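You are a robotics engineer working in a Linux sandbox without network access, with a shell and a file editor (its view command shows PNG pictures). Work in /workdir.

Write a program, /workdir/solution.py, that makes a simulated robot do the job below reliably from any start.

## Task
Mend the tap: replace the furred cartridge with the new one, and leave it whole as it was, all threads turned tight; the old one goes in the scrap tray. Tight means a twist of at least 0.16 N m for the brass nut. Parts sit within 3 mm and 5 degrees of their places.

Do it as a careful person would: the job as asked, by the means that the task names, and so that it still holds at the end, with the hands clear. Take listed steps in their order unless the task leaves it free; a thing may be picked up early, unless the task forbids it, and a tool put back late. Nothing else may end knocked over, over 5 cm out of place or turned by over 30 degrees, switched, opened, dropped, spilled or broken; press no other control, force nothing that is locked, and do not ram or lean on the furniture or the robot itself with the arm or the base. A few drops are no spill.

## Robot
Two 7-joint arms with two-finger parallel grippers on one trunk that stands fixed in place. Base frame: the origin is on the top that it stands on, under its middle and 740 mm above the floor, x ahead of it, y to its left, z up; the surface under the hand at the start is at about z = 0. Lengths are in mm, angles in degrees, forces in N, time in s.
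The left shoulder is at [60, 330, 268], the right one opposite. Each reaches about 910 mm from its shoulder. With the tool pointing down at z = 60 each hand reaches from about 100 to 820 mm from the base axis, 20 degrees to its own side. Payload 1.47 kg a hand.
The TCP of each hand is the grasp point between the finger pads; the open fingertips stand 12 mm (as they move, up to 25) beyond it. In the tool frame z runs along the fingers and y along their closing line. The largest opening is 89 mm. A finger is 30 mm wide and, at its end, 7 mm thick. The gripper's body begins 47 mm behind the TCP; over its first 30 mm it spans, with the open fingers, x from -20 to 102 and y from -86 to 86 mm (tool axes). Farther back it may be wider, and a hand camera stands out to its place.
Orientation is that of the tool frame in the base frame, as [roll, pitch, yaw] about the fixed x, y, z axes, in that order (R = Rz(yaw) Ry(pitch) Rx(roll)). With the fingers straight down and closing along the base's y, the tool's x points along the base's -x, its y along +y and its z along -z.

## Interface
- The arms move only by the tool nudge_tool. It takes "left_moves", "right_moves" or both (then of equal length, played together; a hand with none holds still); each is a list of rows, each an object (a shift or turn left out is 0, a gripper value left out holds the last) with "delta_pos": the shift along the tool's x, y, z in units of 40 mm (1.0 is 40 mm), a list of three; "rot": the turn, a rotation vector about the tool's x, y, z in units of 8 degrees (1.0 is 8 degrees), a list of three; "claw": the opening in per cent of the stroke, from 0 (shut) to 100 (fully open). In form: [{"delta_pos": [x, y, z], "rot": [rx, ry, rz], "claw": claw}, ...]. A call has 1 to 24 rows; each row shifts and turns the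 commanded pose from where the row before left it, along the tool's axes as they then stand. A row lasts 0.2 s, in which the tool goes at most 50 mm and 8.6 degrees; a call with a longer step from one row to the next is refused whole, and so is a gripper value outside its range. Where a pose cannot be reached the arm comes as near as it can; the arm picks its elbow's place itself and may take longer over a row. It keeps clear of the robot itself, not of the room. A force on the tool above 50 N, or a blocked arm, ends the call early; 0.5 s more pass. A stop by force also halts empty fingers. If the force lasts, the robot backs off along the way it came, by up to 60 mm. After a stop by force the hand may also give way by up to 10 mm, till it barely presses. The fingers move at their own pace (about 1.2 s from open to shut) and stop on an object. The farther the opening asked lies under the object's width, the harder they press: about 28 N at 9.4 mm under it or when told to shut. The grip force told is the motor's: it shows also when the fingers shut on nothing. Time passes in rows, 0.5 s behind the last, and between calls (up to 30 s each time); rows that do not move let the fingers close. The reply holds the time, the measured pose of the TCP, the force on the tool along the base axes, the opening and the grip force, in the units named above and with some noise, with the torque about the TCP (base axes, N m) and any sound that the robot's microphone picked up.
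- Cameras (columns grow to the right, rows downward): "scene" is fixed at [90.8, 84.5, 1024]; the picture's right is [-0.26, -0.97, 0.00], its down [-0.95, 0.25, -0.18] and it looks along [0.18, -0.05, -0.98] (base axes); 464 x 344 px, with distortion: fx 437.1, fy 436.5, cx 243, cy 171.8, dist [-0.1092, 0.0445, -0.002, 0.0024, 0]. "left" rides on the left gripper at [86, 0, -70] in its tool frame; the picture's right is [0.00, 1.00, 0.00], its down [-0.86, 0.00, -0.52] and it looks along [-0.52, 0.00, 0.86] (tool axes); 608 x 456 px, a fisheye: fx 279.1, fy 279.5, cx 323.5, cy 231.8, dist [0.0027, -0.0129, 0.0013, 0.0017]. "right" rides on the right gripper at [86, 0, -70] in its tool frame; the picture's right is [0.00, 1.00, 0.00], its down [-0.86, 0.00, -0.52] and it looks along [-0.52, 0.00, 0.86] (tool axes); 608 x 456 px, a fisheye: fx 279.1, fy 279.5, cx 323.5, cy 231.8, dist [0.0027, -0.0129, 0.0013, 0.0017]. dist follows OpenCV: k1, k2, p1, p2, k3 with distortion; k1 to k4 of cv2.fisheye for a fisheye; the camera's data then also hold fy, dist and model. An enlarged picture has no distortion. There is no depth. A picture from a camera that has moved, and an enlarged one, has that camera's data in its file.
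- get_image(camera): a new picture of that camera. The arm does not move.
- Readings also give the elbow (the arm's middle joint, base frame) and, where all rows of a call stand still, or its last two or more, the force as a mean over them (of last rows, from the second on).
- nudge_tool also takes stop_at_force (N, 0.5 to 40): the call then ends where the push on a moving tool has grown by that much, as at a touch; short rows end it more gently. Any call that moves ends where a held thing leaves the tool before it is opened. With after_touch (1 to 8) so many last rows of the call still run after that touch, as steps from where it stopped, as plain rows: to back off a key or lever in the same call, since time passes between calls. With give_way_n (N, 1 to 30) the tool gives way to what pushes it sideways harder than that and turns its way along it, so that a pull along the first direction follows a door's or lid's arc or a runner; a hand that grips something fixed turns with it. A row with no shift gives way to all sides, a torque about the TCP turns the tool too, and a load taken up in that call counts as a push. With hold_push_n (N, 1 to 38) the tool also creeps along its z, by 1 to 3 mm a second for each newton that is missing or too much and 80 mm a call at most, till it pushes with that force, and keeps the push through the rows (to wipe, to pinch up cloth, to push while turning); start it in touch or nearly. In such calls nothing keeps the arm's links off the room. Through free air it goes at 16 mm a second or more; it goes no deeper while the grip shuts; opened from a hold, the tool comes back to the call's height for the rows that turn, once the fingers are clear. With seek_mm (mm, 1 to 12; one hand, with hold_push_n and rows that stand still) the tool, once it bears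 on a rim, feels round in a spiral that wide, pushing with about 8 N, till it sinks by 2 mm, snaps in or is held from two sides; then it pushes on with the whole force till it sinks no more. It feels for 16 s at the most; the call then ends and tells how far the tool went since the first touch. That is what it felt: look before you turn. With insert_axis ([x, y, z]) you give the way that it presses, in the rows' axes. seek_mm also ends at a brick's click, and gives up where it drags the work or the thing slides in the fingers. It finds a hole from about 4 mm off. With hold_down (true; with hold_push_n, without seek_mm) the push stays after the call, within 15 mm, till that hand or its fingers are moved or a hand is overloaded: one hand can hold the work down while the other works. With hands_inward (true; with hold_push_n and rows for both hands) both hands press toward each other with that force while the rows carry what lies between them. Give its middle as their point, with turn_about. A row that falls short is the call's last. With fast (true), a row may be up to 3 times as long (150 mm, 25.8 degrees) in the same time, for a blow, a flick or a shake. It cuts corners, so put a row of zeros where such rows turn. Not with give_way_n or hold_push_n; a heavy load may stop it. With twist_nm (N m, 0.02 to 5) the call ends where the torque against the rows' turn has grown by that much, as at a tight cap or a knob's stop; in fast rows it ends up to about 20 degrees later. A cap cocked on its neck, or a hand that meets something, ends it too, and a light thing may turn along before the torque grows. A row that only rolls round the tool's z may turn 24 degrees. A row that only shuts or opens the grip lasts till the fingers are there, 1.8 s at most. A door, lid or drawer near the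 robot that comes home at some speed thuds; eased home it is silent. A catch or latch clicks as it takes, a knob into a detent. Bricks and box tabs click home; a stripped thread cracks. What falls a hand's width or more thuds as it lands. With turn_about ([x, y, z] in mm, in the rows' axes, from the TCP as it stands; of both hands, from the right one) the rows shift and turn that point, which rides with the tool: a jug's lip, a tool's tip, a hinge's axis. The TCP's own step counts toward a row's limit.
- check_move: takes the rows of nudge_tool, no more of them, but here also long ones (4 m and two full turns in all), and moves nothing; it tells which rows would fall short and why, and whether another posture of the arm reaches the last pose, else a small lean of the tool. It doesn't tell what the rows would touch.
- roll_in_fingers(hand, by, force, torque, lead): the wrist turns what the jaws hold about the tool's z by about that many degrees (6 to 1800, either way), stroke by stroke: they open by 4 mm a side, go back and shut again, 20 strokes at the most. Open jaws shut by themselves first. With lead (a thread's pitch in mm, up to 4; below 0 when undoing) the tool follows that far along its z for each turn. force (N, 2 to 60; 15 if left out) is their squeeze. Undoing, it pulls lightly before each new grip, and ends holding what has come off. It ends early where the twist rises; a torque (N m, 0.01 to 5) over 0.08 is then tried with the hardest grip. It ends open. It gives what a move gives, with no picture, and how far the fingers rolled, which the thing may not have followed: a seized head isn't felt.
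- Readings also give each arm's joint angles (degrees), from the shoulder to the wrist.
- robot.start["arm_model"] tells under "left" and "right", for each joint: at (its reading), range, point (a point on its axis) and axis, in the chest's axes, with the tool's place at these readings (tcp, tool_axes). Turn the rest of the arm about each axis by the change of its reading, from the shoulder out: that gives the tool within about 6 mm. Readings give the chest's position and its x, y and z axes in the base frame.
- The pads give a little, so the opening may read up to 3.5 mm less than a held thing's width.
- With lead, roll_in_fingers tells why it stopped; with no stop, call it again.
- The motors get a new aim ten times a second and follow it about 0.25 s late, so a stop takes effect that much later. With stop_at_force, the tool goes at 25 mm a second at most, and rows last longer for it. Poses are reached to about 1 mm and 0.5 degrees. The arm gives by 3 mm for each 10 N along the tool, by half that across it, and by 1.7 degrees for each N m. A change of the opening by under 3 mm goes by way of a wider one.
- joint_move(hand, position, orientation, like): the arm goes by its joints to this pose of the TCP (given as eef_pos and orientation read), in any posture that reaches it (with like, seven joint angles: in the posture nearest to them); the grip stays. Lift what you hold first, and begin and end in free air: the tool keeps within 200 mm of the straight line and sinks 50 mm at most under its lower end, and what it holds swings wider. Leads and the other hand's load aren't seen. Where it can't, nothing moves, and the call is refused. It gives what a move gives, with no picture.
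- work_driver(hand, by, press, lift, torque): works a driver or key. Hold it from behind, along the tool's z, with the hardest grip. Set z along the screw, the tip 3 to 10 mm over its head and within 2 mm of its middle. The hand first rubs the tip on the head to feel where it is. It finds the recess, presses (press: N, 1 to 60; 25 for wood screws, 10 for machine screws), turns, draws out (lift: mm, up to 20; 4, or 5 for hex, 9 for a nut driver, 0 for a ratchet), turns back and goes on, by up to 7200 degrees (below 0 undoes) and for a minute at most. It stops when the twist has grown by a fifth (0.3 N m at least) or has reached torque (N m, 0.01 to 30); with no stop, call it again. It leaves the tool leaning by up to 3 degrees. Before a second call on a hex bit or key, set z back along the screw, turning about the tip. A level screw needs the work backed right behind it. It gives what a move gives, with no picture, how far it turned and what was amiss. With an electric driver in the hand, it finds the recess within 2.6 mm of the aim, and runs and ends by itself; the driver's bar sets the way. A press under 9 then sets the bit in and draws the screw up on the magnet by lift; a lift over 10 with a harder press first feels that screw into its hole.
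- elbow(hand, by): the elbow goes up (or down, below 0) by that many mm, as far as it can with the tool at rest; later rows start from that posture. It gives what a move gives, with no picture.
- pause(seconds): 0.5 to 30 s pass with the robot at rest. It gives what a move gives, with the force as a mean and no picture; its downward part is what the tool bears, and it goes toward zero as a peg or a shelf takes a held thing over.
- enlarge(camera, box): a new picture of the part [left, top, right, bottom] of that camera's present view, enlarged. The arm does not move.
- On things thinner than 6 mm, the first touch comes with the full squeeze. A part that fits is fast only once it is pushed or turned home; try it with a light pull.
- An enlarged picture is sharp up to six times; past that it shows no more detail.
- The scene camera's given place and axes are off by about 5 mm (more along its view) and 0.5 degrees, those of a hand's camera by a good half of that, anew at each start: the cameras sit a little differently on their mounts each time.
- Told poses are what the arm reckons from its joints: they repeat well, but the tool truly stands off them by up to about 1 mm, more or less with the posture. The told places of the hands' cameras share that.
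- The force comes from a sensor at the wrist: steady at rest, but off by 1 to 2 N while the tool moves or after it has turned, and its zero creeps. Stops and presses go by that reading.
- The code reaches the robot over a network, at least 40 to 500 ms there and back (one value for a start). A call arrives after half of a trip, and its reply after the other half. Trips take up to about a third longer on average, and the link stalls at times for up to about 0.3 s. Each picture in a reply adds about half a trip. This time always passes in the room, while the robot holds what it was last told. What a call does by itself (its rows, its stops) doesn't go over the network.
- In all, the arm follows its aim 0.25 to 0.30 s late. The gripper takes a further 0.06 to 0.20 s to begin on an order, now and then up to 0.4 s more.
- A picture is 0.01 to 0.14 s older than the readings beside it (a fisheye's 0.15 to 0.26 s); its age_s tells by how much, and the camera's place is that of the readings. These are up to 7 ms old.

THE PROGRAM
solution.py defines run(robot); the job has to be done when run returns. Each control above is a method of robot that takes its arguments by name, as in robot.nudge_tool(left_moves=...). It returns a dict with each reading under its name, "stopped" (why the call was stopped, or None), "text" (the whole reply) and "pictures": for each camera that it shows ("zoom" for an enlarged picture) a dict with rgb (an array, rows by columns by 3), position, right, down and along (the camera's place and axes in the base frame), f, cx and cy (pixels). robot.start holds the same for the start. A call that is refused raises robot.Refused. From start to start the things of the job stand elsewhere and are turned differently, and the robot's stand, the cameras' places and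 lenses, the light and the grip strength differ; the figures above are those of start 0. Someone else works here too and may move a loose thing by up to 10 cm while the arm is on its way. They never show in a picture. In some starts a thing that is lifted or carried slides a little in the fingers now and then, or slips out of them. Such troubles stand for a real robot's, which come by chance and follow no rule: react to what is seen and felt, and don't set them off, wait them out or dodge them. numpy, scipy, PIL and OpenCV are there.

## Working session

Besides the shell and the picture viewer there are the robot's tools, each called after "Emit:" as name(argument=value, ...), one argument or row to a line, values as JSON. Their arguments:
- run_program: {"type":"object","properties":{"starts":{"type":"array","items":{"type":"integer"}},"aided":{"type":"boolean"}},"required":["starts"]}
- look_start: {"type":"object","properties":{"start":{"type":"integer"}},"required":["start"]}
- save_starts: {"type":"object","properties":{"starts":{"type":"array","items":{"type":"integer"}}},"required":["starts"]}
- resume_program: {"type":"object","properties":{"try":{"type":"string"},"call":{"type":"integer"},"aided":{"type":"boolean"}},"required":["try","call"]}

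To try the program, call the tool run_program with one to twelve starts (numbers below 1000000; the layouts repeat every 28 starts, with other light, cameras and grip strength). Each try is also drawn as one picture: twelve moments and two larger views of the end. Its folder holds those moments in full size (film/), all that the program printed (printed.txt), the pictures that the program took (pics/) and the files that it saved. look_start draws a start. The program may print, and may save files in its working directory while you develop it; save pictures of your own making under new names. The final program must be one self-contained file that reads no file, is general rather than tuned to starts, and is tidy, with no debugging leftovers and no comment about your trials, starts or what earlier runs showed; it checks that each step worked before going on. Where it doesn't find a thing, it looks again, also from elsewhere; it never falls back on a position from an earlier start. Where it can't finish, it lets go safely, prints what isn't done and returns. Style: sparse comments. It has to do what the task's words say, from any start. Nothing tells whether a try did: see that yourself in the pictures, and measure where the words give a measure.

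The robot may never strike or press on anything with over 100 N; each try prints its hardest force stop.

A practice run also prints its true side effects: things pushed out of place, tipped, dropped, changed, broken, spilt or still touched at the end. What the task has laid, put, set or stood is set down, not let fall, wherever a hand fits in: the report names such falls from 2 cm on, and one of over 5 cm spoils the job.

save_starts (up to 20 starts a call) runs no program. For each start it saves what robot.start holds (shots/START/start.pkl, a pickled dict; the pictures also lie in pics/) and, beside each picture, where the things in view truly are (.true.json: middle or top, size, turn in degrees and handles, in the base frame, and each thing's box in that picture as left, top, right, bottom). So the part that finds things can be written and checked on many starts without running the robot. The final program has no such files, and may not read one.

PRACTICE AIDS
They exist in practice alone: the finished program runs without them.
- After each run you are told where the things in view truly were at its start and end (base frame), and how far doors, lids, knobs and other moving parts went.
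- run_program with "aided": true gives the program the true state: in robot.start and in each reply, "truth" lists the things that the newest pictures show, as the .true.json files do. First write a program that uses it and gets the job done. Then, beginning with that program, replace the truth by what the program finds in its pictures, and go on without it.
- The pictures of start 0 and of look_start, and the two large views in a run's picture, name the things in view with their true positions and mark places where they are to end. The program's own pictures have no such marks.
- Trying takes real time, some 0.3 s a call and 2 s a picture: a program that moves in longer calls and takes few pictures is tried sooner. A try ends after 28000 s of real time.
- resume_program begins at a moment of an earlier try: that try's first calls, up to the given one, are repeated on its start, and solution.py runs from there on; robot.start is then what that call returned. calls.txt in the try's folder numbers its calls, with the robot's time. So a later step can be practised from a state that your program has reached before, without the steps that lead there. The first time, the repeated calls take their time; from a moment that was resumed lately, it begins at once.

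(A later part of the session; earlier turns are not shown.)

```bash
cd /workdir && sed -n 830,1200p solution.py
```

```text
    def plate(self):
        return Block(self.tap, (75, 70), 2, PLATE_TOP)

    def spout(self):
        return Block(self.tap @ upright(90 * X), (70, 0), 15, 140)

    def tray_walls(self):
        return [Block(self.tray @ upright(side * middle), half, 4, self.tray.pos[2] + 30)
                for middle, half in ((40 * Y, (62, 0)), (62 * X, (0, 40))) for side in (-1, 1)]

    def part_blocks(self, but):
        blocks = [Block(self.tap, (0, 0), 28, 205)]
        for part, pose in self.where.items():
            if part is but:
                continue
            middle, radius = pose(part.middle), part.shape.radius
            if part.quarters(pose) == 1 and part is not LEVER:
                blocks.append(Block(upright(middle, heading(pose.rot[:, 2])), (part.middle[2], radius), 0, part.top(pose)))
            else:
                blocks.append(Block(upright(middle, pose.yaw), (part.middle[0], 0), radius, part.top(pose)))
        return blocks

    def over_tap(self, pose):
        return np.linalg.norm((pose.pos - self.tap.pos) * FLAT) < 15

    def above(self, tool, floor=None):
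        """The pose, raised until the hand and its load clear the floor height, or else what stands near."""
        load = [self.held(self.part.corners)] if self.part else []
        points = tool(np.vstack([hull(24), hull(70 if self.part else 89), *load]))
        lowest = points[:, 2].min()
        if floor is None:
            floors = np.array([SKIM if self.part else LOW, LOW, HIGH])
            room = self.bench.room(points + UP * (floors[:, None, None] - lowest), self.blocks(but=self.part))
            floor = min(floors[room > 20], default=TOP)
        return tool.shifted(UP * max(floor - lowest, 0))

    def go(self, tool, opening=None):
        """Up, across and down to the pose; a load is carried no higher than the things on the way ask for."""
        hand, start = self.hand, self.hand.aim
        shift, spin = (tool.pos - start.pos) * FLAT, hand.spin(start, tool)
        shares = np.linspace(0, 1, int(max(np.linalg.norm(shift) / 34, np.linalg.norm(spin) / 8)) + 2)
        path = [Pose(start.pos * FLAT + share * shift, start.rot @ turn(share * spin)) for share in shares]
        floors = ndimage.maximum_filter1d([self.above(pose).pos[2] for pose in path], 3)
        slope = 0 if self.part else np.interp(shares, (0, 1), np.maximum(floors[[0, -1]], (start.pos[2], tool.pos[2])))
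        *via, end = (pose.at(height) for pose, height in zip(path, np.maximum(floors, slope)))
        level = end.pos[2] < tool.pos[2] + 3
        stopped = hand.move(tool if level else end, via, opening=opening, settle=2 * level)
        if not level and not stopped:
            stopped = hand.move(tool, step=5, settle=2, stop_at_force=12)
        if stopped or np.linalg.norm(hand.pose.pos - tool.pos) > 12:
            raise Retry('the hand did not get there')

    def reaches(self, poses):
        """With the wrist low and close to the shoulder, the forearm would come down on the bench."""
        wrists = np.array([pose(-250 * UP) for pose in poses])
        cramped = (wrists[:, 2] < 200) & (stretch(wrists) < 275)
        return not cramped.any() and self.hand.reaches([self.above(poses[0]), *poses])

    def easiest(self, tools, costs, part, floor=0.):
        """Index of the reachable tool pose that best trades room round the hand against cost."""
        spans = [part.span(self.where[part], tool) for tool in tools]
        hulls = np.array([tool(np.vstack([hull(span), hull(span + 16)])) for tool, span in zip(tools, spans)])
        room = self.bench.room(hulls, self.blocks(but=part))
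        sunk = np.maximum(floor - hulls[..., 2].min(1), 0)
        failed = np.array([sum(40 * tool.near(other, 8, 20) + 40 * pinch_alike(tool, other) for other in self.tried) for tool in tools])
        for i in np.argsort(costs + failed + 10 * (np.maximum(5 - room, 0) + sunk) - np.minimum(room, 25)):
            if self.reaches([tools[i]]):
                return i
        raise Failed(f'the {part.name} is out of reach')

    def free_places(self, cloud, part):
        """Bare, level places with room round the points of cloud, the handiest first."""
        bench = self.bench
        places = (bench.cells + UP * bench.level[..., None])[::3, ::3][bench.flat_room()[::3, ::3] > part.extent + 10]
        places = places[(stretch(places) > 235) & (stretch(places) < 620) & (places[:, 0] > 140) & (places[:, 0] < 570)]
        blocks, options = self.blocks(but=part), []
        for yaw in (self.tap.yaw, *YAWS[::2]):
            room = bench.room(places[:, None] + upright(0 * X, yaw)(cloud), blocks)
            cost = np.linalg.norm(places - PARKING, axis=1) + abs(wrap(yaw - self.tap.yaw)) - 12 * np.minimum(room, 32)
            options += [(c, place, yaw) for c, place, r in zip(cost, places, room) if r > 8]
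        options = sorted(options, key=lambda option: option[0])[:400]
        return [upright(place, yaw) for _, place, yaw in options[::len(options) // 41 + 1]]

    # Looking

    def lookouts(self, near=None, surveyed_first=False):
        """Wide views of the bench: of the given point, from the two places of the survey, and from others."""
        close = [] if near is None else [near[:2] + [55, 0]]
        surveyed = sorted(LOOKOUTS[:2], key=lambda place: np.linalg.norm(place - close[0]) if close else 0)
        for x, y in (*(surveyed + close if surveyed_first else close + surveyed), *LOOKOUTS[2:]):
            arm = np.array([np.clip(x, 240, 420), max(y, -400), 0]) - SHOULDER
            tool = Pose(SHOULDER + arm * min(1, 550 / np.linalg.norm(arm)) + UP * 400, down(165) @ turn(20 * Y))
            self.hand.move(tool, [self.above(self.hand.aim, HIGH)], opening=None if self.part else 89, settle=1)
            yield self.hand.picture()

    def survey(self):
        self.spare.move(ASIDE)
        views = []
        for view in self.lookouts():
            views.append(view)
            if len(views) < 2:
                continue
            self.bench = Bench(views)
            self.tray = self.bench.tray(view) or self.bench.tray(views[0])
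            if self.tray:
                break
        else:
            raise Failed('the scrap tray was not found')
        self.find_tap(views[0])
        self.calibrate()
        for view in views:
            view.remount(self.hand.mount_error)
        self.bench = Bench(views)
        self.bench.mark_unknown(self.blocks())
        self.search(NEW, self.tray.pos)
        self.bench.mark_unknown(self.blocks())

    def find_tap(self, first):
        """By its red cap."""
        def red_spots(view):
            return [spot for spot in self.bench.spots(self.bench.tinted(view, 'red', 203)) if spot[0] > 140][:3]

        for view in self.lookouts(next(iter(red_spots(first)), None)):
            for spot in red_spots(view):
                close = self.hand.zoom(spot + UP * 170, 120)
                fit = close.fit(HEAD, upright(spot), (7, 7, 3, 0, 0, 0))
                if fit.match > .35:
                    turns = [upright(fit.pose.pos, yaw) for yaw in range(0, 360, 4)]
                    fit = close.best_fit([PLATE, *stack_of([SHROUD, LEVER, CAP])], turns, (1, 1, 1, 0, 0, 2))
                    self.place_tap(fit.pose.at(0))
                    return
        raise Failed('the tap was not found')

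    def calibrate(self):
        """Find how the camera sits on its mount, by viewing the tap from several sides and heights."""
        sights = []
        for yaw, height in ((160, 400), (160, 265), (40, 265), (-80, 265), (40, 400), (self.tap.yaw, 265)):
            self.hand.move(Pose(self.tap.pos + UP * height, down(yaw)), settle=2)
            view = self.hand.zoom(self.tap(UP * 185), 48)
            fit = view.fit(HEAD, self.tap, (5, 5, 4, 0, 0, 0))
            if fit.match > .4:
                sights.append((view, view.camera.inverse()(fit.pose(UP * 195))))
        if len(sights) < 4:
            raise Failed('the tap cannot be seen well enough')

        def misfit(values):
            out = [values[:3] / 3, values[3:6] / .3, [(values[8] - 195) / .7]]
            for view, seen in sights:
                view.remount(values[:6])
                miss = view.camera.inverse()(values[6:]) - seen
                along = miss @ unit(seen)
                out += [(miss - along * unit(seen)) / .15, [along / .8]]
            return np.concatenate(out)

        values = least_squares(misfit, np.r_[np.zeros(6), self.tap(UP * 195)], loss='soft_l1').x
        self.hand.mount_error = values[:6]
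        self.place_tap(Pose(values[6:] * FLAT, self.tap.rot))

    def place_tap(self, pose):
        self.tap = upright(pose.pos, pose.yaw)
        self.where.update({part: self.tap.shifted(UP * part.seat) for part in self.on_tap})

    def sight_tap(self):
        """Update the tap's pose from close by; returns the view."""
        stack = [NECK, *stack_of(self.on_tap)]
        view = self.hand.zoom(self.tap(UP * (stack[-1][1] + stack[-1][0].height - 15)), 55)
        fit = view.fit(stack, self.tap, (2.5, 2.5, .4, 0, 0, 0))
        if view.match(stack, fit.pose, slack=3) < .38:
            self.tap_lost = True
            raise Retry('the tap is not where it was')
        plate = view.refine([PLATE], fit.pose, (1, 1, 2, 0, 0, 2), reach=3)
        self.place_tap(Pose(fit.pose.pos, plate.pose.rot if plate.match > .15 else self.tap.rot))
        return view

    def find_tap_again(self):
        stack = [PLATE, NECK, *stack_of(self.on_tap)]
        turns = [upright(self.tap.pos, self.tap.yaw + yaw) for yaw in range(-40, 41, 5)]
        for _ in self.lookouts(self.tap.pos):
            fit = self.hand.zoom(self.tap(UP * 100), 200).best_fit(stack, turns, (55, 55, 0, 0, 0, 3))
            if fit.match > .3:
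                self.place_tap(fit.pose)
                self.tap_lost = False
                return
        raise Failed('the tap is no longer seen')

    def identify(self, part, point, sure):
        """The best fit of the part to what lies in line with the point, at rest on the level or else sloping."""
        view = self.hand.zoom(point, part.extent + 45)
        ray = view.camera.pos - point
        raised = min(block.distance(point) for block in (self.plate(), *self.tray_walls())) < 30
        play, fits = (8 + part.extent / 4,) * 2 + (5, 5, 5, 5), []
        for sloping, floor in product((False, True), (6, 40) if raised else (6,)):
            rests = [rest.shifted(UP * floor) for rest in part.rests(sloping)]
            rests = [rest.shifted(FLAT * (point + ray * (rest(part.middle) - point)[2] / ray[2])) for rest in rests]
            fit = view.best_fit(part.stack, rests, play)
            if sloping and .25 < fit.match < sure:
                fit = best([fit, view.jiggle(part, [fit.pose, part.flipped(fit.pose)])])
            # The spout can pass for the lever's handle.
            line = np.linspace(fit.pose(part.middle), view.camera.pos, 60)
            on_spout = (self.spout().distance(line[np.abs(line[:, 2] - 115) < 25]) < 0).any()
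            fits.append(Fit(fit.pose, fit.match - .04 * sloping - .2 * on_spout))
            if fits[-1].match > sure:
                break
        return best(fits)

    def search(self, part, near, misses=()):
        """Look for the part all over the bench: by its colour and by what has changed, then by its edges."""
        bench = self.bench
        allowed = np.all([block.distance(bench.cells) > 5 for block in self.part_blocks(part)], 0)
        odds = np.where(bench.unknown_room > 0, 1, .2) / (1 + (bench.distance(near) / 150) ** 2)
        height = min(part.shape.height, 25) + 4
        fits, sure = [], .5 if part is LEVER else .62
        for count, view in enumerate(self.lookouts(near, surveyed_first=part is not NEW)):
            self.tray = bench.tray(view) or self.tray
            marks, changed = bench.tinted(view, part.tint, height), bench.changed(view, height)
            if changed is not None:
                marks = marks + .5 * (changed & bench.foreign(view, height))
                odds[~ndimage.binary_dilation(changed, iterations=3)] *= .1
            for spot in bench.spots(marks * allowed, odds)[:3]:
                fit = self.identify(part, spot + UP * height, sure)
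                core = fit.pose(part.core)
                fits.append(Fit(fit.pose, fit.match * .7 ** sum(np.linalg.norm(core - miss(part.core)) < 12 for miss in misses)))
                odds[bench.distance(spot) < 35] *= .4
                if fits[-1].match > sure:
                    break
            if fits and best(fits).match > max(sure - .03 - .04 * count, .4):
                self.where[part], self.doubtful = best(fits).pose, part if part.squat else None
                self.strays = [block for block in self.strays if block.distance(self.where[part].pos) > 20]
                return
            odds[ndimage.binary_erosion(np.isfinite(bench.bare(view)), iterations=4)] *= .2
        raise Failed(f'the {part.name} was not found')

    def views_round(self, part):
        """Pictures of the part from both its sides; none if the arm cannot take both."""
        pose, views = self.where[part], []
        for yaw in (pose.yaw + 90, pose.yaw - 90):
            tool = self.above(Pose(pose(part.middle) + UP * 140, down(yaw)))
            if not self.reaches([tool]):
                return []
            self.go(tool)
            views.append(self.hand.zoom(pose(part.middle), part.extent + 30))
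        return views

    def examine(self, part, views):
        """Settle how the part lies; returns those of the two pictures that show it."""
        pose = self.where[part]
        guesses = [Pose(pose(part.middle) - rot @ part.middle, rot) for rot in part.lookalikes(pose)]
        for shown, enough in ((views, .4), (views[:1], .5), (views[1:], .5)):
            sight = Sight(shown)
            fit = sight.best_fit(part.stack, guesses, (6, 6, 9, 5, 5, 5))
            fit = best([fit, sight.jiggle(part, [fit.pose, part.flipped(fit.pose)], 3)])
            if fit.match > enough:
                self.where[part], self.doubtful = fit.pose, None
                return shown
        return []

    def look_at(self, part, pose, views=()):
        """The part's pose if it is near the given one, either way up; else None."""
        sight = Sight([self.hand.zoom(pose(part.middle), part.extent + 16), *views])
        fits = []
        for guess in (pose, pose.at(part.entry - 4) if self.over_tap(pose) else part.flipped(pose)):
            fits.append(best(sight.measure(part, guess, (5, 5, depth, 1.5, 1.5, 4)) for depth in (.8, 3)))
        if not self.over_tap(pose):
            fits[1] = Fit(fits[1].pose, fits[1].match - .05)
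            if best(fits).match < .55:
                fits.append(sight.jiggle(part, [pose]))
        return best(fits).pose if best(fits).match > GOOD else None

    def look_in_hand(self):
        """Measure how the part sits in the fingers; returns whether it was made out."""
        part, hand = self.part, self.hand
        view = hand.zoom((hand.pose @ self.held)(part.middle), part.extent + 16)
        tool = view.told @ hand.mount.inverse()
        fits = []
        for pitch in (0, 8, -8, 16, -16, 25, -25, 35, -35):
            fit = view.measure(part, tool @ pitched(pitch) @ self.held, (5, .8, 6, .5, 4, 2), tool.rot)
            fits.append(Fit(fit.pose, fit.match - abs(pitch) / 400))
            if fit.match > .55:
                break
        if best(fits).match < .4:
            return False
        held = tool.inverse() @ best(fits).pose
        # Where nothing slid, the shift along x is the steady error between a view from above and one in the hand.
        if np.abs(held.pos - self.held.pos).max() < 2:
            self.sight_errors.append(held.pos[0] - self.held.pos[0])
        self.held = held.shifted(-X * np.median(self.sight_errors))
        return True

    def is_bare(self, place, radius):
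        """Look whether the place is still free; what lies there becomes an obstacle."""
        bench, hand, view = self.bench, self.hand, self.hand.picture()
        hidden = np.zeros(view.rgb.shape[:2])
        for points in (self.held(self.part.corners), fingers(hand.width + 10)):
            cv2.fillConvexPoly(hidden, cv2.convexHull(view.project(hand.pose(points)).astype(np.int32)), 1)
        pixels = view.project(bench.cells)
        shown = view.inside(pixels, 60) & (view.sample(ndimage.maximum_filter(hidden, 25), pixels) == 0)
        taken = ndimage.binary_opening(np.isnan(bench.bare(view)) & shown, iterations=2) & (bench.distance(place) < radius)
        if taken.any():
            self.strays.append(Block(upright(bench.cells[taken].mean(0)), (0, 0), 45, 95))
        return not taken.any()

    def sight_tray(self):
        """Update the tray's pose; returns how far it has moved."""
        old, tray = self.tray, self.bench.tray(self.hand.picture())
        if not tray:
            tray = next(filter(None, map(self.bench.tray, self.lookouts(old.pos))), None)
        if not tray:
            raise Failed('the scrap tray is no longer seen')
        self.tray = tray
        return np.linalg.norm(tray.pos - old.pos)

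    def in_tray(self, part):
        x, y, z = self.tray.inverse()(self.where[part](part.core))
        return abs(x) < 52 and abs(y) < 30 and z < 36

    # Taking and setting down

    def grips(self, part, pose):
        """Tool poses that grip the part, and how awkward each one is."""
        level, tilt = part.levelled(pose, pose.yaw), part.tilt(pose)
        ways = [(upright(0 * X), 0), (upright(8 * X), 18), (upright(-8 * X), 22)]
        ways += [(pitched(angle).shifted(-5 * UP), 30) for angle in (-20, 20)]
        grips = [(tilt @ tool @ way, cost + extra)
                 for way, extra in ways for tool, cost in part.grips(level, (pose.yaw, self.tap.yaw, *YAWS))]
        return [tool for tool, _ in grips], np.array([cost + max(150 - tool.lean, 0) for tool, cost in grips])

    def approach(self, part):
        """Bring the open hand over the part and look; returns the part's pose, or None, and which grip suits it."""
        pose, views = self.where[part], []
        if not self.over_tap(pose) and (part is self.doubtful or part.quarters(pose) or part.slopes(pose)):
            views = self.views_round(part)
            if views:
                views = self.examine(part, views)
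                if not views:
                    return None, None
            pose = self.where[part]
        tools, costs = self.grips(part, pose)
        choice = 0 if self.over_tap(pose) else self.easiest(tools, costs, part, pose(part.corners)[:, 2].min())
        tool = tools[choice]
        self.tried.append(tool)
        sight = tool @ upright(X * (tool.inverse()(pose(part.middle))[0] - part.middle[0]))
        back = (max(part.top(pose) + 48, LOW + 26) - sight.pos[2]) / sight.rot[2, 2]
        sight = sight @ upright(back * UP)
        self.go(sight if self.over_tap(pose) else self.above(sight), part.span(pose, tool) + 16)
        return self.look_at(part, pose, views), choice

    def hover(self, part):
        """Find the part under the open hand; returns the pose from which to grip it."""
        misses = []
        for _ in range(7):
            if self.tap_lost:
                self.find_tap_again()
            seen, choice = self.approach(part)
            pose = self.where[part]
            if seen:
                self.where[part] = seen
                if seen.near(pose, 20, 20) and part.quarters(seen) == part.quarters(pose):
                    return self.grips(part, seen)[0][choice]
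            elif part in self.on_tap:
                self.tap_lost = True
            else:
                misses.append(pose)
                self.search(part, pose.pos, misses)
        raise Failed(f'the {part.name} cannot be made out')

    def grasp(self, part, tool):
        """Come in along the fingers and shut them; a touch shortly before the end only ends the way early."""
        hand, pose = self.hand, self.where[part]
        hand.move(tool @ upright(UP * (hand.aim.pos[2] - tool.pos[2]) / tool.rot[2, 2]), step=20)
        if hand.move(tool, step=5, settle=1, stop_at_force=8):
```

```bash
cd /workdir && sed -n 1200,1545p solution.py
```

```text
        if hand.move(tool, step=5, settle=1, stop_at_force=8):
            if not hand.pose.near(tool, 6, 3):
                raise Retry('the fingers met something')
            hand.move(hand.aim @ upright(-1.5 * UP), step=2)
        hand.shut(part.span(pose, tool))
        self.tried.clear()
        tilt = part.tilt(pose)
        self.part, self.held = part, hand.pose.inverse() @ tilt @ part.levelled(pose, (tilt.inverse() @ tool).yaw)

    def draw_off(self):
        """Pull the held part gently off the tap, if it is on it; returns False if it is stuck."""
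        hand, part = self.hand, self.part
        pose = hand.aim @ self.held
        if not self.over_tap(pose) or pose.pos[2] > part.entry + 4:
            return True
        pull = {'step': 2, 'stop_at_force': 20} if part is CAP else {'step': 3, 'stop_at_force': 14}
        return not hand.rise(part.entry + 6 - pose.pos[2], free=False, **pull)

    def take(self, part, tool):
        self.grasp(part, tool)
        if part is NUT and self.over_tap(self.where[part]):
            self.unscrew()
        if part in self.on_tap:
            self.on_tap.remove(part)
        if not self.draw_off():
            self.release()
            raise Retry('it sticks')

    def release(self):
        hand = self.hand
        self.where[self.part] = hand.pose @ self.held
        hand.open(hand.width + 16)
        self.part = self.held = None

    def set_down(self, place):
        """Lower the held part to that pose under it until it rests, and let go."""
        hand = self.hand
        seen = self.look_in_hand()
        tool = place @ self.held.inverse()
        if not hand.move(tool.shifted(UP * (12 if seen else 35)), step=5, stop_at_force=8):
            if not hand.move(tool.shifted(-UP * 14), step=1.6, stop_at_force=3, free=False):
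                raise Retry('it found no rest')
        if hand.pose.pos[2] > tool.pos[2] + 15 and seen:
            self.strays.append(Block(place, (0, 0), 45, 95))
            raise Retry('something lies under it')
        self.release()

    def park(self, part, then=()):
        """Set the part down in the open, where the hand can also go through the poses of then."""
        rest = part.rest(part.quarters(Pose(0 * X, down(0)) @ self.held))
        cloud = [pose(hull(part.opening)) for pose in (rest @ self.held.inverse(), part.grips(rest, [0])[0][0], *then)]
        cloud += [[part.extent * r * toward(a) for a in range(0, 360, 30) for r in (.4, .9)]]
        for _ in range(5):
            for place in self.free_places(np.vstack(cloud), part):
                tool, path = place @ rest @ self.held.inverse(), [place @ pose for pose in then]
                if all(self.reaches(poses) for poses in ([tool], path) if poses):
                    break
            else:
                break
            beside = [tool @ upright(side * (part.extent + 55) * Y) for side in (-1, 1)]
            self.go(self.above(min(beside, key=lambda pose: abs(stretch(pose.pos) - 400))))
            if self.is_bare(place.pos, part.extent + 6):
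                self.go(self.above(tool))
                self.set_down(place @ rest)
                return place
        raise Failed(f'there is no room for the {part.name}')

    def tip_up(self, part):
        """Set the held part down and stand it upright, by quarter turns of a leaning hand."""
        hand, turns = self.hand, []
        up, back = upright(40 * UP), upright(-60 * UP)
        for quarters in range(part.quarters(self.where[part]), 0, -1):
            before, after = part.rest(quarters), part.rest(quarters - 1)
            first, second = (rest(part.core)[2] + 11 for rest in (before, after))
            pick = Pose(np.array([max(second, 25) - after(part.middle)[2], 0, max(first, 30.5)]), down(0) @ turn(-20 * Y))
            turns.append((before, after, pick, after @ before.inverse() @ pick))
        place = self.park(part, [pose for *_, pick, stand in turns for pose in (pick, up @ stand, stand, stand @ back)])
        for before, after, pick, stand in turns:
            self.go((place @ pick).at(LOW + 30), part.opening)
            seen = self.look_at(part, self.where[part])
            found = seen and part.levelled(seen, place.yaw) @ before.inverse()
            if not found or found.lean > 5 or abs(wrap(found.yaw - place.yaw)) > 30:
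                raise Retry('it has not stayed as it was put')
            place = found.at(place.pos[2])
            self.where[part] = place @ before
            self.grasp(part, place @ pick)
            if hand.move(place @ up @ stand, [place @ up @ pick]):
                raise Retry('the arm met something')
            self.set_down(place @ after)
            hand.move(hand.aim @ back, step=15)
        self.go(self.above(Pose(hand.aim.pos, down(place.yaw))))

    def turn_over(self, part):
        """Pass the lever to the other hand, which rolls it over by its handle, and take it back."""
        hand, spare = self.hand, self.spare
        quarters = part.quarters(self.where[part])
        self.look_in_hand()
        self.go(HANDOVER @ part.rest(quarters) @ self.held.inverse())
        self.look_in_hand()
        lever = hand.pose @ self.held
        handle = lever @ Pose(np.array([74, 0, 14]), turn(-90 * Y))
        back, posture = upright(-70 * UP), spare.joints
        try:
            spare.swing(handle @ back, (*HANDOVER_POSTURE, 90 * quarters - 129))
            if spare.move(handle, step=5, opening=50, settle=1, stop_at_force=8):
                raise Retry('the other hand did not get there')
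            spare.shut(18)
            lever = spare.pose.inverse() @ lever
            self.release()
            hand.move(self.above(HANDOVER @ upright(-part.middle * FLAT, 180) @ part.grip, HANDOVER.pos[2] + 55),
                      [hand.aim @ upright(-40 * UP)], opening=part.opening, settle=1)
            spare.roll(90 * quarters, step=12)
            self.where[part] = self.look_at(part, spare.pose @ lever) or spare.pose @ lever
            self.grasp(part, upright(self.where[part].pos, hand.aim.yaw) @ part.grip)
        finally:
            spare.open(50)
            spare.move(spare.aim @ back, step=15)
            spare.swing(ASIDE, posture)
        self.park(part)

    def scrap(self, part):
        for _ in range(4):
            floors = [self.tray @ upright(UP * TRAY_FLOOR, yaw) for yaw in (90, 270, 60, 120, 240, 300)]
            tools = [floor @ self.held.inverse() for floor in floors]
            costs = np.array([abs(wrap(tool.yaw - self.tap.yaw)) / 20 for tool in tools])
            choice = self.easiest(tools, costs, part)
            self.go(self.above(tools[choice], HIGH))
            if self.sight_tray() < 12:
                self.hand.move(self.above(tools[choice]))
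                self.set_down(upright(self.tray.pos + UP * TRAY_FLOOR, floors[choice].yaw))
                self.hand.rise(85, settle=2)
                seen = self.look_at(part, self.where[part])
                self.where[part] = seen or self.where[part]
                self.hand.move(self.above(self.hand.aim, HIGH), settle=1)
                self.sight_tray()
                if not seen or not self.in_tray(part):
                    raise Retry('it is not seen in the tray')
                return
        raise Failed('the tray does not stay in place')

    # Work on the tap

    def regrip_nut(self, axis, height, wrist):
        """Open, turn the wrist back to that angle and grip the nut again, centred on its axis."""
        hand = self.hand
        hand.open(62)
        hand.move(upright(axis * FLAT + UP * height, hand.aim.yaw) @ NUT.grip, step=2)
        hand.roll(wrist - hand.wrist)
        hand.shut(NUT.width)
        self.held = NUT.grip.inverse()

    def unscrew(self):
        hand, nut = self.hand, self.where[NUT].pos
        height = nut[2]
        for _ in range(11):
            if height > 130.7:
                start = hand.aim
                if not hand.rise(7, step=1, stop_at_force=4, free=False):
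                    return
                hand.move(start, step=2, free=False)
            self.regrip_nut(nut, height, 110)
            if not hand.roll(-240, rise=1, **({'step': 10, 'twist_nm': .2} if height > 130 else {})):
                height = min(height + 1, 132.5)
                continue
            # A nut that has caught on the first thread comes free only after it has been turned in a little.
            self.regrip_nut(nut, height, -60)
            hand.roll(160, rise=-.7, step=10, twist_nm=.14)
        raise Failed('the nut does not come off')

    def tighten(self):
        hand = self.hand
        height = (hand.pose @ self.held).pos[2]
        for stroke in range(12):
            self.regrip_nut(self.tap.pos, height, -130)
            if stroke == 0:
                hand.rise(-1.2, step=1, free=False)
            wrist = hand.wrist
            if hand.roll(230, rise=-1, step=10, twist_nm=.14) and self.draw_tight():
                return
            height = max(height - (hand.wrist - wrist) / 240, NUT.seat)
        raise Retry('the nut does not draw tight')

    def draw_tight(self):
        """Turn on in small steps, reading the twist against that of the open hand."""
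        hand = self.hand
        hand.open(62)
        zero = hand.moment[2]
        hand.shut(NUT.width)
        for _ in range(14):
            hand.roll(3, step=1.5)
            if hand.moment[2] - zero > .25:
                return True
        return False

    def lower(self, part, tool):
        """Slide the held part onto the tap; returns whether it got down to its seat."""
        hand = self.hand
        hand.move(tool.at(hand.aim.pos[2]), step=10)
        if hand.move(tool.shifted(UP * (part.entry - part.seat + 4)), step=5, settle=1, stop_at_force=8):
            return False
        for _ in range(4):
            hand.move(tool.shifted(-UP * 8), step=1 if part is CAP else 1.5, stop_at_force=12, free=False)
            if hand.pose.pos[2] - tool.pos[2] < (7 if part is NUT else 3.5):
                return True
            # It bears on a chamfer, whose sideways push points to the middle.
            caught, force = hand.pose, hand.force
            hand.rise(-3, step=1, settle=2, free=False)
            tool = caught.at(tool.pos[2]).shifted(1.2 * unit((hand.force - force) * FLAT))
            hand.move(tool.at(caught.pos[2] + 2), step=1.5, free=False)
        return False

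    def press_cap(self):
        """Push the cap home with the shut fingertips."""
        hand = self.hand
        touch = CAP.seat + CAP.shape.height + overhang(0)
        hand.move(hand.aim.at(touch + 14), step=10)
        hand.open(0)
        hand.move(hand.aim.at(touch - 8), step=1, stop_at_force=20, free=False)
        hand.move(hand.aim.at(touch + 8), step=3)

    def mount(self, part):
        hand = self.hand
        hand.snapped = False
        for _ in range(3):
            self.go(self.above(self.tap @ self.held.inverse() @ upright([-25, -48 * (part is LEVER), 0]), HIGH))
            if not self.look_in_hand() or self.held.lean < 170 or self.held.pos[2] < part.grip.pos[2] - 2:
                raise Retry('it has shifted in the fingers')
            view = self.sight_tap()
            axis = self.tap
            if part in (LEVER, CAP):
                axis = view.refine([STEM], axis, (.5, .5, 0, 0, 0, 0), reach=.8).pose
            if self.lower(part, axis.shifted(UP * part.seat) @ self.held.inverse()):
                break
            if not self.draw_off():
                raise Retry('it sticks')
        else:
            raise Retry('it does not go on')
        if part is NUT:
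            self.tighten()
        self.release()
        if part is CAP and not hand.snapped:
            self.press_cap()
        hand.move(hand.aim.at(252), step=20, opening=part.opening, settle=2)
        seat = self.tap.shifted(UP * part.seat)
        seen = self.look_at(part, seat)
        if not seen:
            raise Retry('it is not seen on the tap')
        self.where[part] = seen
        if seen.pos[2] - seat.pos[2] > 2 or seen.lean > 4.5 or (part is CAP and not hand.snapped):
            raise Retry('it is not home')
        self.on_tap.append(part)

    def align_lever(self):
        """Returns whether the lever already points along the spout."""
        tool = self.hover(LEVER)
        error = wrap(self.where[LEVER].yaw - self.tap.yaw)
        if abs(error) >= 2:
            self.grasp(LEVER, tool)
            self.hand.roll(error, step=3)
            self.release()
        return abs(error) < 2

    # The job

    def let_go(self):
        """Set down whatever is still held, lift the open hand clear, and find what has slipped."""
        hand, part = self.hand, self.part
        if hand.loaded and self.draw_off():
            self.park(part)
        lost = self.part and hand.pose @ self.held
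        self.part = self.held = None
        hand.open(max(hand.width + 8, part.opening if part else 0))
        hand.move(self.above(hand.aim, HIGH), step=20)
        if lost and self.over_tap(lost):
            self.where[part] = upright(self.tap.pos + UP * part.seat, lost.yaw)
        elif lost:
            self.search(part, lost.pos)

    def stand_clear(self):
        hand = self.hand
        if hand.loaded:
            self.go(self.above(Pose(PARKING, hand.aim.rot)))
            hand.move(hand.aim.at(0), step=5, stop_at_force=4, free=False)
            self.release()
        hand.move(self.above(hand.aim, HIGH + 90))

    def transfer(self, part, deliver):
        """Take the part and deliver it, or first set it upright; returns whether it was delivered."""
        tool = self.hover(part)
        if part is OLD and self.in_tray(part):
            return True
        self.take(part, tool)
        quarters = part.quarters(self.where[part])
        if not quarters and self.held.near(part.grip.inverse(), 12, 12):
            deliver(part)
            return True
        if quarters and part is not LEVER:
            self.tip_up(part)
        elif quarters and self.held.rot[0, 0] < 0 and not part.by_handle(self.where[part], tool):
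            self.turn_over(part)
        else:
            self.park(part)
        return False

    def persist(self, name, attempt):
        troubled = False
        for _ in range(12):
            try:
                if troubled:
                    self.let_go()
                troubled = False
                if attempt():
                    return
            except Retry as trouble:
                print(f'{name}: {trouble}; trying again')
                troubled = True
        raise Failed('too many tries came to nothing')

    def steps(self):
        yield 'stand the new cartridge up', lambda: not NEW.quarters(self.where[NEW]) or self.transfer(NEW, self.park)
        for part in (CAP, LEVER, SHROUD, NUT):
            yield f'take off the {part.name}', partial(self.transfer, part, self.park)
        yield 'put the furred cartridge in the tray', partial(self.transfer, OLD, self.scrap)
        for part in (NEW, NUT, SHROUD, LEVER, CAP):
            yield f'fit the {part.name}', partial(self.transfer, part, self.mount)
        yield 'point the lever along the spout', self.align_lever


def run(robot):
    job = Job(robot)
    steps = list(job.steps())
    try:
        job.survey()
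        while steps:
            job.persist(*steps[0])
            steps.pop(0)
    except (Failed, Retry, robot.Refused) as trouble:
        print(f'Stopped: {trouble}. Not done: ' + ', '.join(name for name, _ in steps))
        with suppress(Failed, Retry, robot.Refused):
            job.let_go()
    with suppress(Retry, robot.Refused):
        job.stand_clear()
```

Emit:
run_program(
  starts=[196,197,198,199,200,201,202,203,204,205,206,207],
  aided=false,
)

```text
start 196: the program ran to its end; ended at 492 s after 242 calls; force stops 0; side effects: none; picture: runs/035_start196/film.png
truly, at the start (base frame, mm): mixer tap middle [321.0, 179.0, 72.0], turned -96.0 degrees; new cartridge middle [377.0, -71.0, 50.0], turned 25.0 degrees; chrome shroud middle [316.0, 131.0, 146.0], turned -96.0 degrees; tap lever middle [320.0, 165.0, 181.0], turned -96.0 degrees; lever cap middle [316.0, 131.0, 198.0], turned -96.0 degrees; scrap tray top [267.0, -156.0, 12.0], turned 79.0 degrees; scrap tray middle [267.0, -156.0, 22.0], turned 79.0 degrees; blue work board middle [343.0, 94.0, 4.0], turned -89.0 degrees; mixer tap leaflet middle [612.0, 118.0, 133.0], turned -91.0 degrees
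truly, at the end (base frame, mm): mixer tap middle [321.0, 179.0, 72.0], turned -96.0 degrees; new cartridge middle [316.0, 132.0, 159.0], turned 110.0 degrees; chrome shroud middle [316.0, 132.0, 146.0], turned -97.0 degrees; tap lever middle [319.0, 165.0, 181.0], turned -95.0 degrees; lever cap middle [316.0, 131.0, 198.0], turned -105.0 degrees; furred cartridge middle [266.0, -156.0, 54.0], turned -102.0 degrees; scrap tray top [266.0, -156.0, 12.0], turned 79.0 degrees; blue work board middle [343.0, 94.0, 4.0], turned -89.0 degrees; mixer tap leaflet middle [612.0, 118.0, 133.0], turned -91.0 degrees; scrap tray middle [266.0, -156.0, 22.0], turned 79.0 degrees

start 197: the program ran to its end; ended at 625 s after 289 calls; force stops 0; side effects: none; picture: runs/035_start197/film.png
truly, at the start (base frame, mm): mixer tap middle [276.0, 178.0, 72.0], turned -104.0 degrees; new cartridge middle [95.0, -58.0, 17.0], turned -88.0 degrees; chrome shroud middle [264.0, 132.0, 146.0], turned -104.0 degrees; tap lever middle [273.0, 165.0, 181.0], turned -104.0 degrees; lever cap middle [264.0, 132.0, 198.0], turned -104.0 degrees; scrap tray top [330.0, -94.0, 12.0], turned -87.0 degrees; mixer tap leaflet middle [564.0, 156.0, 133.0], turned -91.0 degrees; scrap tray middle [330.0, -94.0, 22.0], turned -87.0 degrees; blue work board middle [285.0, 124.0, 4.0], turned -87.0 degrees
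truly, at the end (base frame, mm): mixer tap middle [276.0, 178.0, 72.0], turned -104.0 degrees; new cartridge middle [264.0, 133.0, 159.0], turned -138.0 degrees; chrome shroud middle [265.0, 133.0, 146.0], turned -163.0 degrees; tap lever middle [273.0, 166.0, 181.0], turned -104.0 degrees; lever cap middle [265.0, 132.0, 198.0], turned 46.0 degrees; furred cartridge middle [332.0, -91.0, 54.0], turned -90.0 degrees; scrap tray top [331.0, -93.0, 12.0], turned -87.0 degrees; blue work board middle [285.0, 125.0, 4.0], turned -87.0 degrees; mixer tap leaflet middle [564.0, 156.0, 133.0], turned -91.0 degrees; scrap tray middle [331.0, -93.0, 22.0], turned -87.0 degrees

start 198: the program ran to its end; ended at 500 s after 241 calls; force stops 0; side effects: none; picture: runs/035_start198/film.png
truly, at the start (base frame, mm): mixer tap middle [318.0, 83.0, 72.0], turned -62.0 degrees; new cartridge middle [261.0, -197.0, 50.0], turned 48.0 degrees; chrome shroud middle [341.0, 41.0, 146.0], turned -62.0 degrees; tap lever middle [325.0, 71.0, 181.0], turned -62.0 degrees; lever cap middle [341.0, 41.0, 198.0], turned -62.0 degrees; scrap tray top [388.0, -137.0, 12.0], turned 74.0 degrees; scrap tray middle [388.0, -137.0, 22.0], turned 74.0 degrees; mixer tap leaflet middle [615.0, 30.0, 133.0], turned -90.0 degrees; blue work board middle [325.0, 30.0, 4.0], turned -82.0 degrees
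truly, at the end (base frame, mm): mixer tap middle [319.0, 83.0, 72.0], turned -62.0 degrees; new cartridge middle [341.0, 41.0, 159.0], turned 165.0 degrees; chrome shroud middle [341.0, 41.0, 146.0], turned -61.0 degrees; tap lever middle [326.0, 71.0, 181.0], turned -62.0 degrees; lever cap middle [341.0, 41.0, 198.0], turned -110.0 degrees; furred cartridge middle [388.0, -138.0, 54.0], turned -105.0 degrees; scrap tray top [388.0, -138.0, 12.0], turned 74.0 degrees; blue work board middle [325.0, 29.0, 4.0], turned -82.0 degrees; mixer tap leaflet middle [615.0, 30.0, 133.0], turned -90.0 degrees; scrap tray middle [388.0, -138.0, 22.0], turned 74.0 degrees

start 199: the program ran to its end; ended at 594 s after 288 calls; force stops 11, the hardest at 71 N; side effects: none; picture: runs/035_start199/film.png
truly, at the start (base frame, mm): mixer tap middle [294.0, 254.0, 72.0], turned -71.0 degrees; new cartridge middle [197.0, -41.0, 50.0], turned 105.0 degrees; chrome shroud middle [309.0, 209.0, 146.0], turned -71.0 degrees; tap lever middle [298.0, 241.0, 181.0], turned -71.0 degrees; lever cap middle [309.0, 209.0, 198.0], turned -71.0 degrees; scrap tray top [329.0, 30.0, 12.0], turned -86.0 degrees; mixer tap leaflet middle [563.0, 272.0, 133.0], turned -90.0 degrees
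truly, at the end (base frame, mm): mixer tap middle [294.0, 254.0, 72.0], turned -71.0 degrees; new cartridge middle [310.0, 210.0, 159.0], turned -131.0 degrees; chrome shroud middle [309.0, 209.0, 146.0], turned -82.0 degrees; tap lever middle [299.0, 242.0, 181.0], turned -71.0 degrees; lever cap middle [688.0, -252.0, 9.0], turned -179.0 degrees
fit the cap: it slipped out of the fingers; trying again
fit the cap: the hand did not get there; trying again
fit the cap: the hand did not get there; trying again
fit the cap: the hand did not get there; trying again
fit the cap: the hand did not get there; trying again
fit the cap: the hand did not get there; trying again
fit the cap: the hand did not get there; trying again
fit the cap: the hand did not get there; trying again
fit the cap: the hand did not get there; trying again
fit the cap: the hand did not get there; trying again
fit the cap: the hand did not get there; trying again
fit the cap: the hand did not get there; trying again
Stopped: too many tries came to nothing. Not done: fit the cap, point the lever along the spout

start 200: the program ran to its end; ended at 687 s after 308 calls; force stops 0; side effects: none; picture: runs/035_start200/film.png
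truly, at the start (base frame, mm): mixer tap middle [337.0, 124.0, 72.0], turned -71.0 degrees; new cartridge middle [150.0, -64.0, 17.0], turned 93.0 degrees; chrome shroud middle [353.0, 79.0, 146.0], turned -71.0 degrees; tap lever middle [342.0, 111.0, 181.0], turned -71.0 degrees; lever cap middle [353.0, 79.0, 198.0], turned -71.0 degrees; scrap tray top [385.0, -133.0, 12.0], turned -86.0 degrees; scrap tray middle [385.0, -133.0, 22.0], turned -86.0 degrees; blue work board middle [334.0, 84.0, 4.0], turned -86.0 degrees; mixer tap leaflet middle [615.0, 80.0, 133.0], turned -90.0 degrees
truly, at the end (base frame, mm): mixer tap middle [337.0, 124.0, 72.0], turned -71.0 degrees; new cartridge middle [352.0, 79.0, 159.0], turned -14.0 degrees; chrome shroud middle [352.0, 79.0, 146.0], turned -66.0 degrees; tap lever middle [341.0, 111.0, 181.0], turned -70.0 degrees; lever cap middle [353.0, 79.0, 198.0], turned -60.0 degrees; furred cartridge middle [384.0, -133.0, 54.0], turned -86.0 degrees; scrap tray top [385.0, -133.0, 12.0], turned -86.0 degrees; blue work board middle [333.0, 84.0, 4.0], turned -86.0 degrees; mixer tap leaflet middle [615.0, 80.0, 133.0], turned -90.0 degrees; scrap tray middle [385.0, -133.0, 22.0], turned -86.0 degrees
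fit the nut: it slipped out of the fingers; trying again

start 201: the program ran to its end; ended at 604 s after 242 calls; force stops 0; side effects: none; picture: runs/035_start201/film.png
truly, at the start (base frame, mm): mixer tap middle [379.0, 247.0, 72.0], turned -85.0 degrees; new cartridge middle [230.0, 8.0, 50.0], turned -106.0 degrees; chrome shroud middle [384.0, 200.0, 146.0], turned -85.0 degrees; tap lever middle [381.0, 234.0, 181.0], turned -85.0 degrees; lever cap middle [384.0, 200.0, 198.0], turned -85.0 degrees; scrap tray top [411.0, 30.0, 12.0], turned -92.0 degrees; mixer tap leaflet middle [609.0, 110.0, 133.0], turned -88.0 degrees; scrap tray middle [411.0, 30.0, 22.0], turned -92.0 degrees; blue work board middle [346.0, 151.0, 4.0], turned -87.0 degrees
truly, at the end (base frame, mm): mixer tap middle [379.0, 247.0, 72.0], turned -85.0 degrees; new cartridge middle [384.0, 200.0, 159.0], turned -10.0 degrees; chrome shroud middle [384.0, 200.0, 146.0], turned -84.0 degrees; tap lever middle [381.0, 234.0, 181.0], turned -85.0 degrees; lever cap middle [384.0, 199.0, 198.0], turned -85.0 degrees; furred cartridge middle [412.0, 30.0, 54.0], turned -90.0 degrees; scrap tray top [411.0, 30.0, 12.0], turned -92.0 degrees; blue work board middle [346.0, 151.0, 4.0], turned -87.0 degrees; mixer tap leaflet middle [609.0, 110.0, 133.0], turned -88.0 degrees; scrap tray middle [411.0, 30.0, 22.0], turned -92.0 degrees

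start 202: the program ran to its end; ended at 563 s after 259 calls; force stops 0; side effects: none; picture: runs/035_start202/film.png
truly, at the start (base frame, mm): mixer tap middle [345.0, 151.0, 72.0], turned -88.0 degrees; new cartridge middle [394.0, -85.0, 50.0], turned 176.0 degrees; chrome shroud middle [347.0, 103.0, 146.0], turned -88.0 degrees; tap lever middle [345.0, 137.0, 181.0], turned -88.0 degrees; lever cap middle [347.0, 103.0, 198.0], turned -88.0 degrees; scrap tray top [297.0, -164.0, 12.0], turned 1.0 degrees; blue work board middle [346.0, 50.0, 4.0], turned -91.0 degrees; mixer tap leaflet middle [613.0, 54.0, 133.0], turned -90.0 degrees; scrap tray middle [297.0, -164.0, 22.0], turned 1.0 degrees
truly, at the end (base frame, mm): mixer tap middle [344.0, 151.0, 72.0], turned -88.0 degrees; new cartridge middle [346.0, 103.0, 159.0], turned -152.0 degrees; chrome shroud middle [346.0, 104.0, 146.0], turned -87.0 degrees; tap lever middle [344.0, 137.0, 181.0], turned -87.0 degrees; lever cap middle [346.0, 103.0, 198.0], turned 59.0 degrees; furred cartridge middle [296.0, -163.0, 54.0], turned 0.0 degrees; scrap tray top [297.0, -164.0, 12.0], turned 1.0 degrees; blue work board middle [346.0, 50.0, 4.0], turned -91.0 degrees; mixer tap leaflet middle [613.0, 54.0, 133.0], turned -90.0 degrees; scrap tray middle [297.0, -164.0, 22.0], turned 1.0 degrees

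start 203: the program ran to its end; ended at 536 s after 242 calls; force stops 0; side effects: none; picture: runs/035_start203/film.png
truly, at the start (base frame, mm): mixer tap middle [279.0, 140.0, 72.0], turned -62.0 degrees; new cartridge middle [182.0, -37.0, 50.0], turned -179.0 degrees; chrome shroud middle [301.0, 98.0, 146.0], turned -62.0 degrees; tap lever middle [286.0, 129.0, 181.0], turned -62.0 degrees; lever cap middle [301.0, 98.0, 198.0], turned -62.0 degrees; scrap tray top [337.0, -123.0, 12.0], turned -87.0 degrees; scrap tray middle [337.0, -123.0, 22.0], turned -87.0 degrees; mixer tap leaflet middle [565.0, 80.0, 133.0], turned -90.0 degrees; blue work board middle [292.0, 95.0, 4.0], turned -87.0 degrees
truly, at the end (base frame, mm): mixer tap middle [279.0, 140.0, 72.0], turned -62.0 degrees; new cartridge middle [302.0, 99.0, 159.0], turned -56.0 degrees; chrome shroud middle [302.0, 98.0, 146.0], turned -69.0 degrees; tap lever middle [286.0, 129.0, 181.0], turned -62.0 degrees; lever cap middle [302.0, 98.0, 198.0], turned -80.0 degrees; furred cartridge middle [337.0, -124.0, 54.0], turned -88.0 degrees; scrap tray top [337.0, -123.0, 12.0], turned -87.0 degrees; blue work board middle [292.0, 95.0, 4.0], turned -87.0 degrees; mixer tap leaflet middle [565.0, 80.0, 133.0], turned -90.0 degrees; scrap tray middle [337.0, -123.0, 22.0], turned -87.0 degrees

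start 204: the program ran to its end; ended at 588 s after 242 calls; force stops 0; side effects: none; picture: runs/035_start204/film.png
truly, at the start (base frame, mm): mixer tap middle [335.0, 243.0, 72.0], turned -88.0 degrees; new cartridge middle [327.0, 45.0, 50.0], turned -17.0 degrees; chrome shroud middle [337.0, 196.0, 146.0], turned -88.0 degrees; tap lever middle [336.0, 230.0, 181.0], turned -88.0 degrees; lever cap middle [337.0, 196.0, 198.0], turned -88.0 degrees; scrap tray top [215.0, -11.0, 12.0], turned 74.0 degrees; scrap tray middle [215.0, -11.0, 22.0], turned 74.0 degrees; blue work board middle [336.0, 144.0, 4.0], turned -89.0 degrees; mixer tap leaflet middle [615.0, 130.0, 133.0], turned -90.0 degrees
truly, at the end (base frame, mm): mixer tap middle [336.0, 244.0, 72.0], turned -88.0 degrees; new cartridge middle [338.0, 196.0, 159.0], turned 59.0 degrees; chrome shroud middle [338.0, 196.0, 146.0], turned -88.0 degrees; tap lever middle [337.0, 230.0, 181.0], turned -88.0 degrees; lever cap middle [338.0, 196.0, 198.0], turned -88.0 degrees; furred cartridge middle [214.0, -11.0, 54.0], turned -107.0 degrees; scrap tray top [215.0, -11.0, 12.0], turned 74.0 degrees; blue work board middle [336.0, 144.0, 4.0], turned -89.0 degrees; mixer tap leaflet middle [615.0, 130.0, 133.0], turned -90.0 degrees; scrap tray middle [215.0, -11.0, 22.0], turned 74.0 degrees

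start 205: the program ran to its end; ended at 677 s after 282 calls; force stops 0; side effects: none; picture: runs/035_start205/film.png
truly, at the start (base frame, mm): mixer tap middle [314.0, 140.0, 72.0], turned -94.0 degrees; new cartridge middle [126.0, -88.0, 42.0], turned 49.0 degrees; chrome shroud middle [310.0, 93.0, 146.0], turned -94.0 degrees; tap lever middle [313.0, 127.0, 181.0], turned -94.0 degrees; lever cap middle [310.0, 93.0, 198.0], turned -94.0 degrees; scrap tray top [348.0, -113.0, 12.0], turned -88.0 degrees; scrap tray middle [348.0, -113.0, 22.0], turned -88.0 degrees; mixer tap leaflet middle [565.0, 80.0, 133.0], turned -90.0 degrees; blue work board middle [304.0, 105.0, 4.0], turned -88.0 degrees
truly, at the end (base frame, mm): mixer tap middle [315.0, 140.0, 72.0], turned -94.0 degrees; new cartridge middle [312.0, 93.0, 159.0], turned 132.0 degrees; chrome shroud middle [312.0, 93.0, 146.0], turned -101.0 degrees; tap lever middle [314.0, 126.0, 181.0], turned -94.0 degrees; lever cap middle [311.0, 93.0, 198.0], turned 72.0 degrees; furred cartridge middle [350.0, -112.0, 54.0], turned -94.0 degrees; scrap tray top [349.0, -113.0, 12.0], turned -88.0 degrees; blue work board middle [305.0, 105.0, 4.0], turned -88.0 degrees; mixer tap leaflet middle [565.0, 80.0, 133.0], turned -90.0 degrees; scrap tray middle [349.0, -113.0, 22.0], turned -88.0 degrees
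fit the lever: it has shifted in the fingers; trying again

start 206: the program ran to its end; ended at 529 s after 240 calls; force stops 0; side effects: none; picture: runs/035_start206/film.png
truly, at the start (base frame, mm): mixer tap middle [383.0, 189.0, 72.0], turned -94.0 degrees; new cartridge middle [276.0, -41.0, 50.0], turned 30.0 degrees; chrome shroud middle [380.0, 142.0, 146.0], turned -94.0 degrees; tap lever middle [382.0, 176.0, 181.0], turned -94.0 degrees; lever cap middle [380.0, 142.0, 198.0], turned -94.0 degrees; scrap tray top [380.0, -40.0, 12.0], turned -90.0 degrees; blue work board middle [345.0, 180.0, 4.0], turned -90.0 degrees; scrap tray middle [380.0, -40.0, 22.0], turned -90.0 degrees; mixer tap leaflet middle [615.0, 180.0, 133.0], turned -90.0 degrees
truly, at the end (base frame, mm): mixer tap middle [383.0, 189.0, 72.0], turned -94.0 degrees; new cartridge middle [379.0, 142.0, 159.0], turned -50.0 degrees; chrome shroud middle [379.0, 141.0, 146.0], turned -94.0 degrees; tap lever middle [382.0, 176.0, 181.0], turned -94.0 degrees; lever cap middle [380.0, 141.0, 198.0], turned -94.0 degrees; furred cartridge middle [380.0, -38.0, 54.0], turned -89.0 degrees; scrap tray top [380.0, -40.0, 12.0], turned -90.0 degrees; blue work board middle [345.0, 180.0, 4.0], turned -90.0 degrees; mixer tap leaflet middle [615.0, 180.0, 133.0], turned -90.0 degrees; scrap tray middle [380.0, -40.0, 22.0], turned -90.0 degrees

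start 207: the program ran to its end; ended at 507 s after 250 calls; force stops 0; side effects: none; picture: runs/035_start207/film.png
truly, at the start (base frame, mm): mixer tap middle [258.0, 91.0, 72.0], turned -76.0 degrees; new cartridge middle [205.0, -220.0, 50.0], turned -48.0 degrees; chrome shroud middle [269.0, 45.0, 146.0], turned -76.0 degrees; tap lever middle [261.0, 78.0, 181.0], turned -76.0 degrees; lever cap middle [269.0, 45.0, 198.0], turned -76.0 degrees; scrap tray top [351.0, -188.0, 12.0], turned -84.0 degrees; mixer tap leaflet middle [565.0, 30.0, 133.0], turned -90.0 degrees; blue work board middle [295.0, 28.0, 4.0], turned -84.0 degrees; scrap tray middle [351.0, -188.0, 22.0], turned -84.0 degrees
truly, at the end (base frame, mm): mixer tap middle [258.0, 92.0, 72.0], turned -76.0 degrees; new cartridge middle [270.0, 46.0, 159.0], turned 55.0 degrees; chrome shroud middle [270.0, 46.0, 146.0], turned -76.0 degrees; tap lever middle [262.0, 79.0, 181.0], turned -76.0 degrees; lever cap middle [270.0, 46.0, 198.0], turned 103.0 degrees; furred cartridge middle [353.0, -187.0, 54.0], turned -84.0 degrees; scrap tray top [352.0, -187.0, 12.0], turned -84.0 degrees; blue work board middle [295.0, 28.0, 4.0], turned -84.0 degrees; mixer tap leaflet middle [565.0, 30.0, 133.0], turned -90.0 degrees; scrap tray middle [352.0, -187.0, 22.0], turned -84.0 degrees
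```

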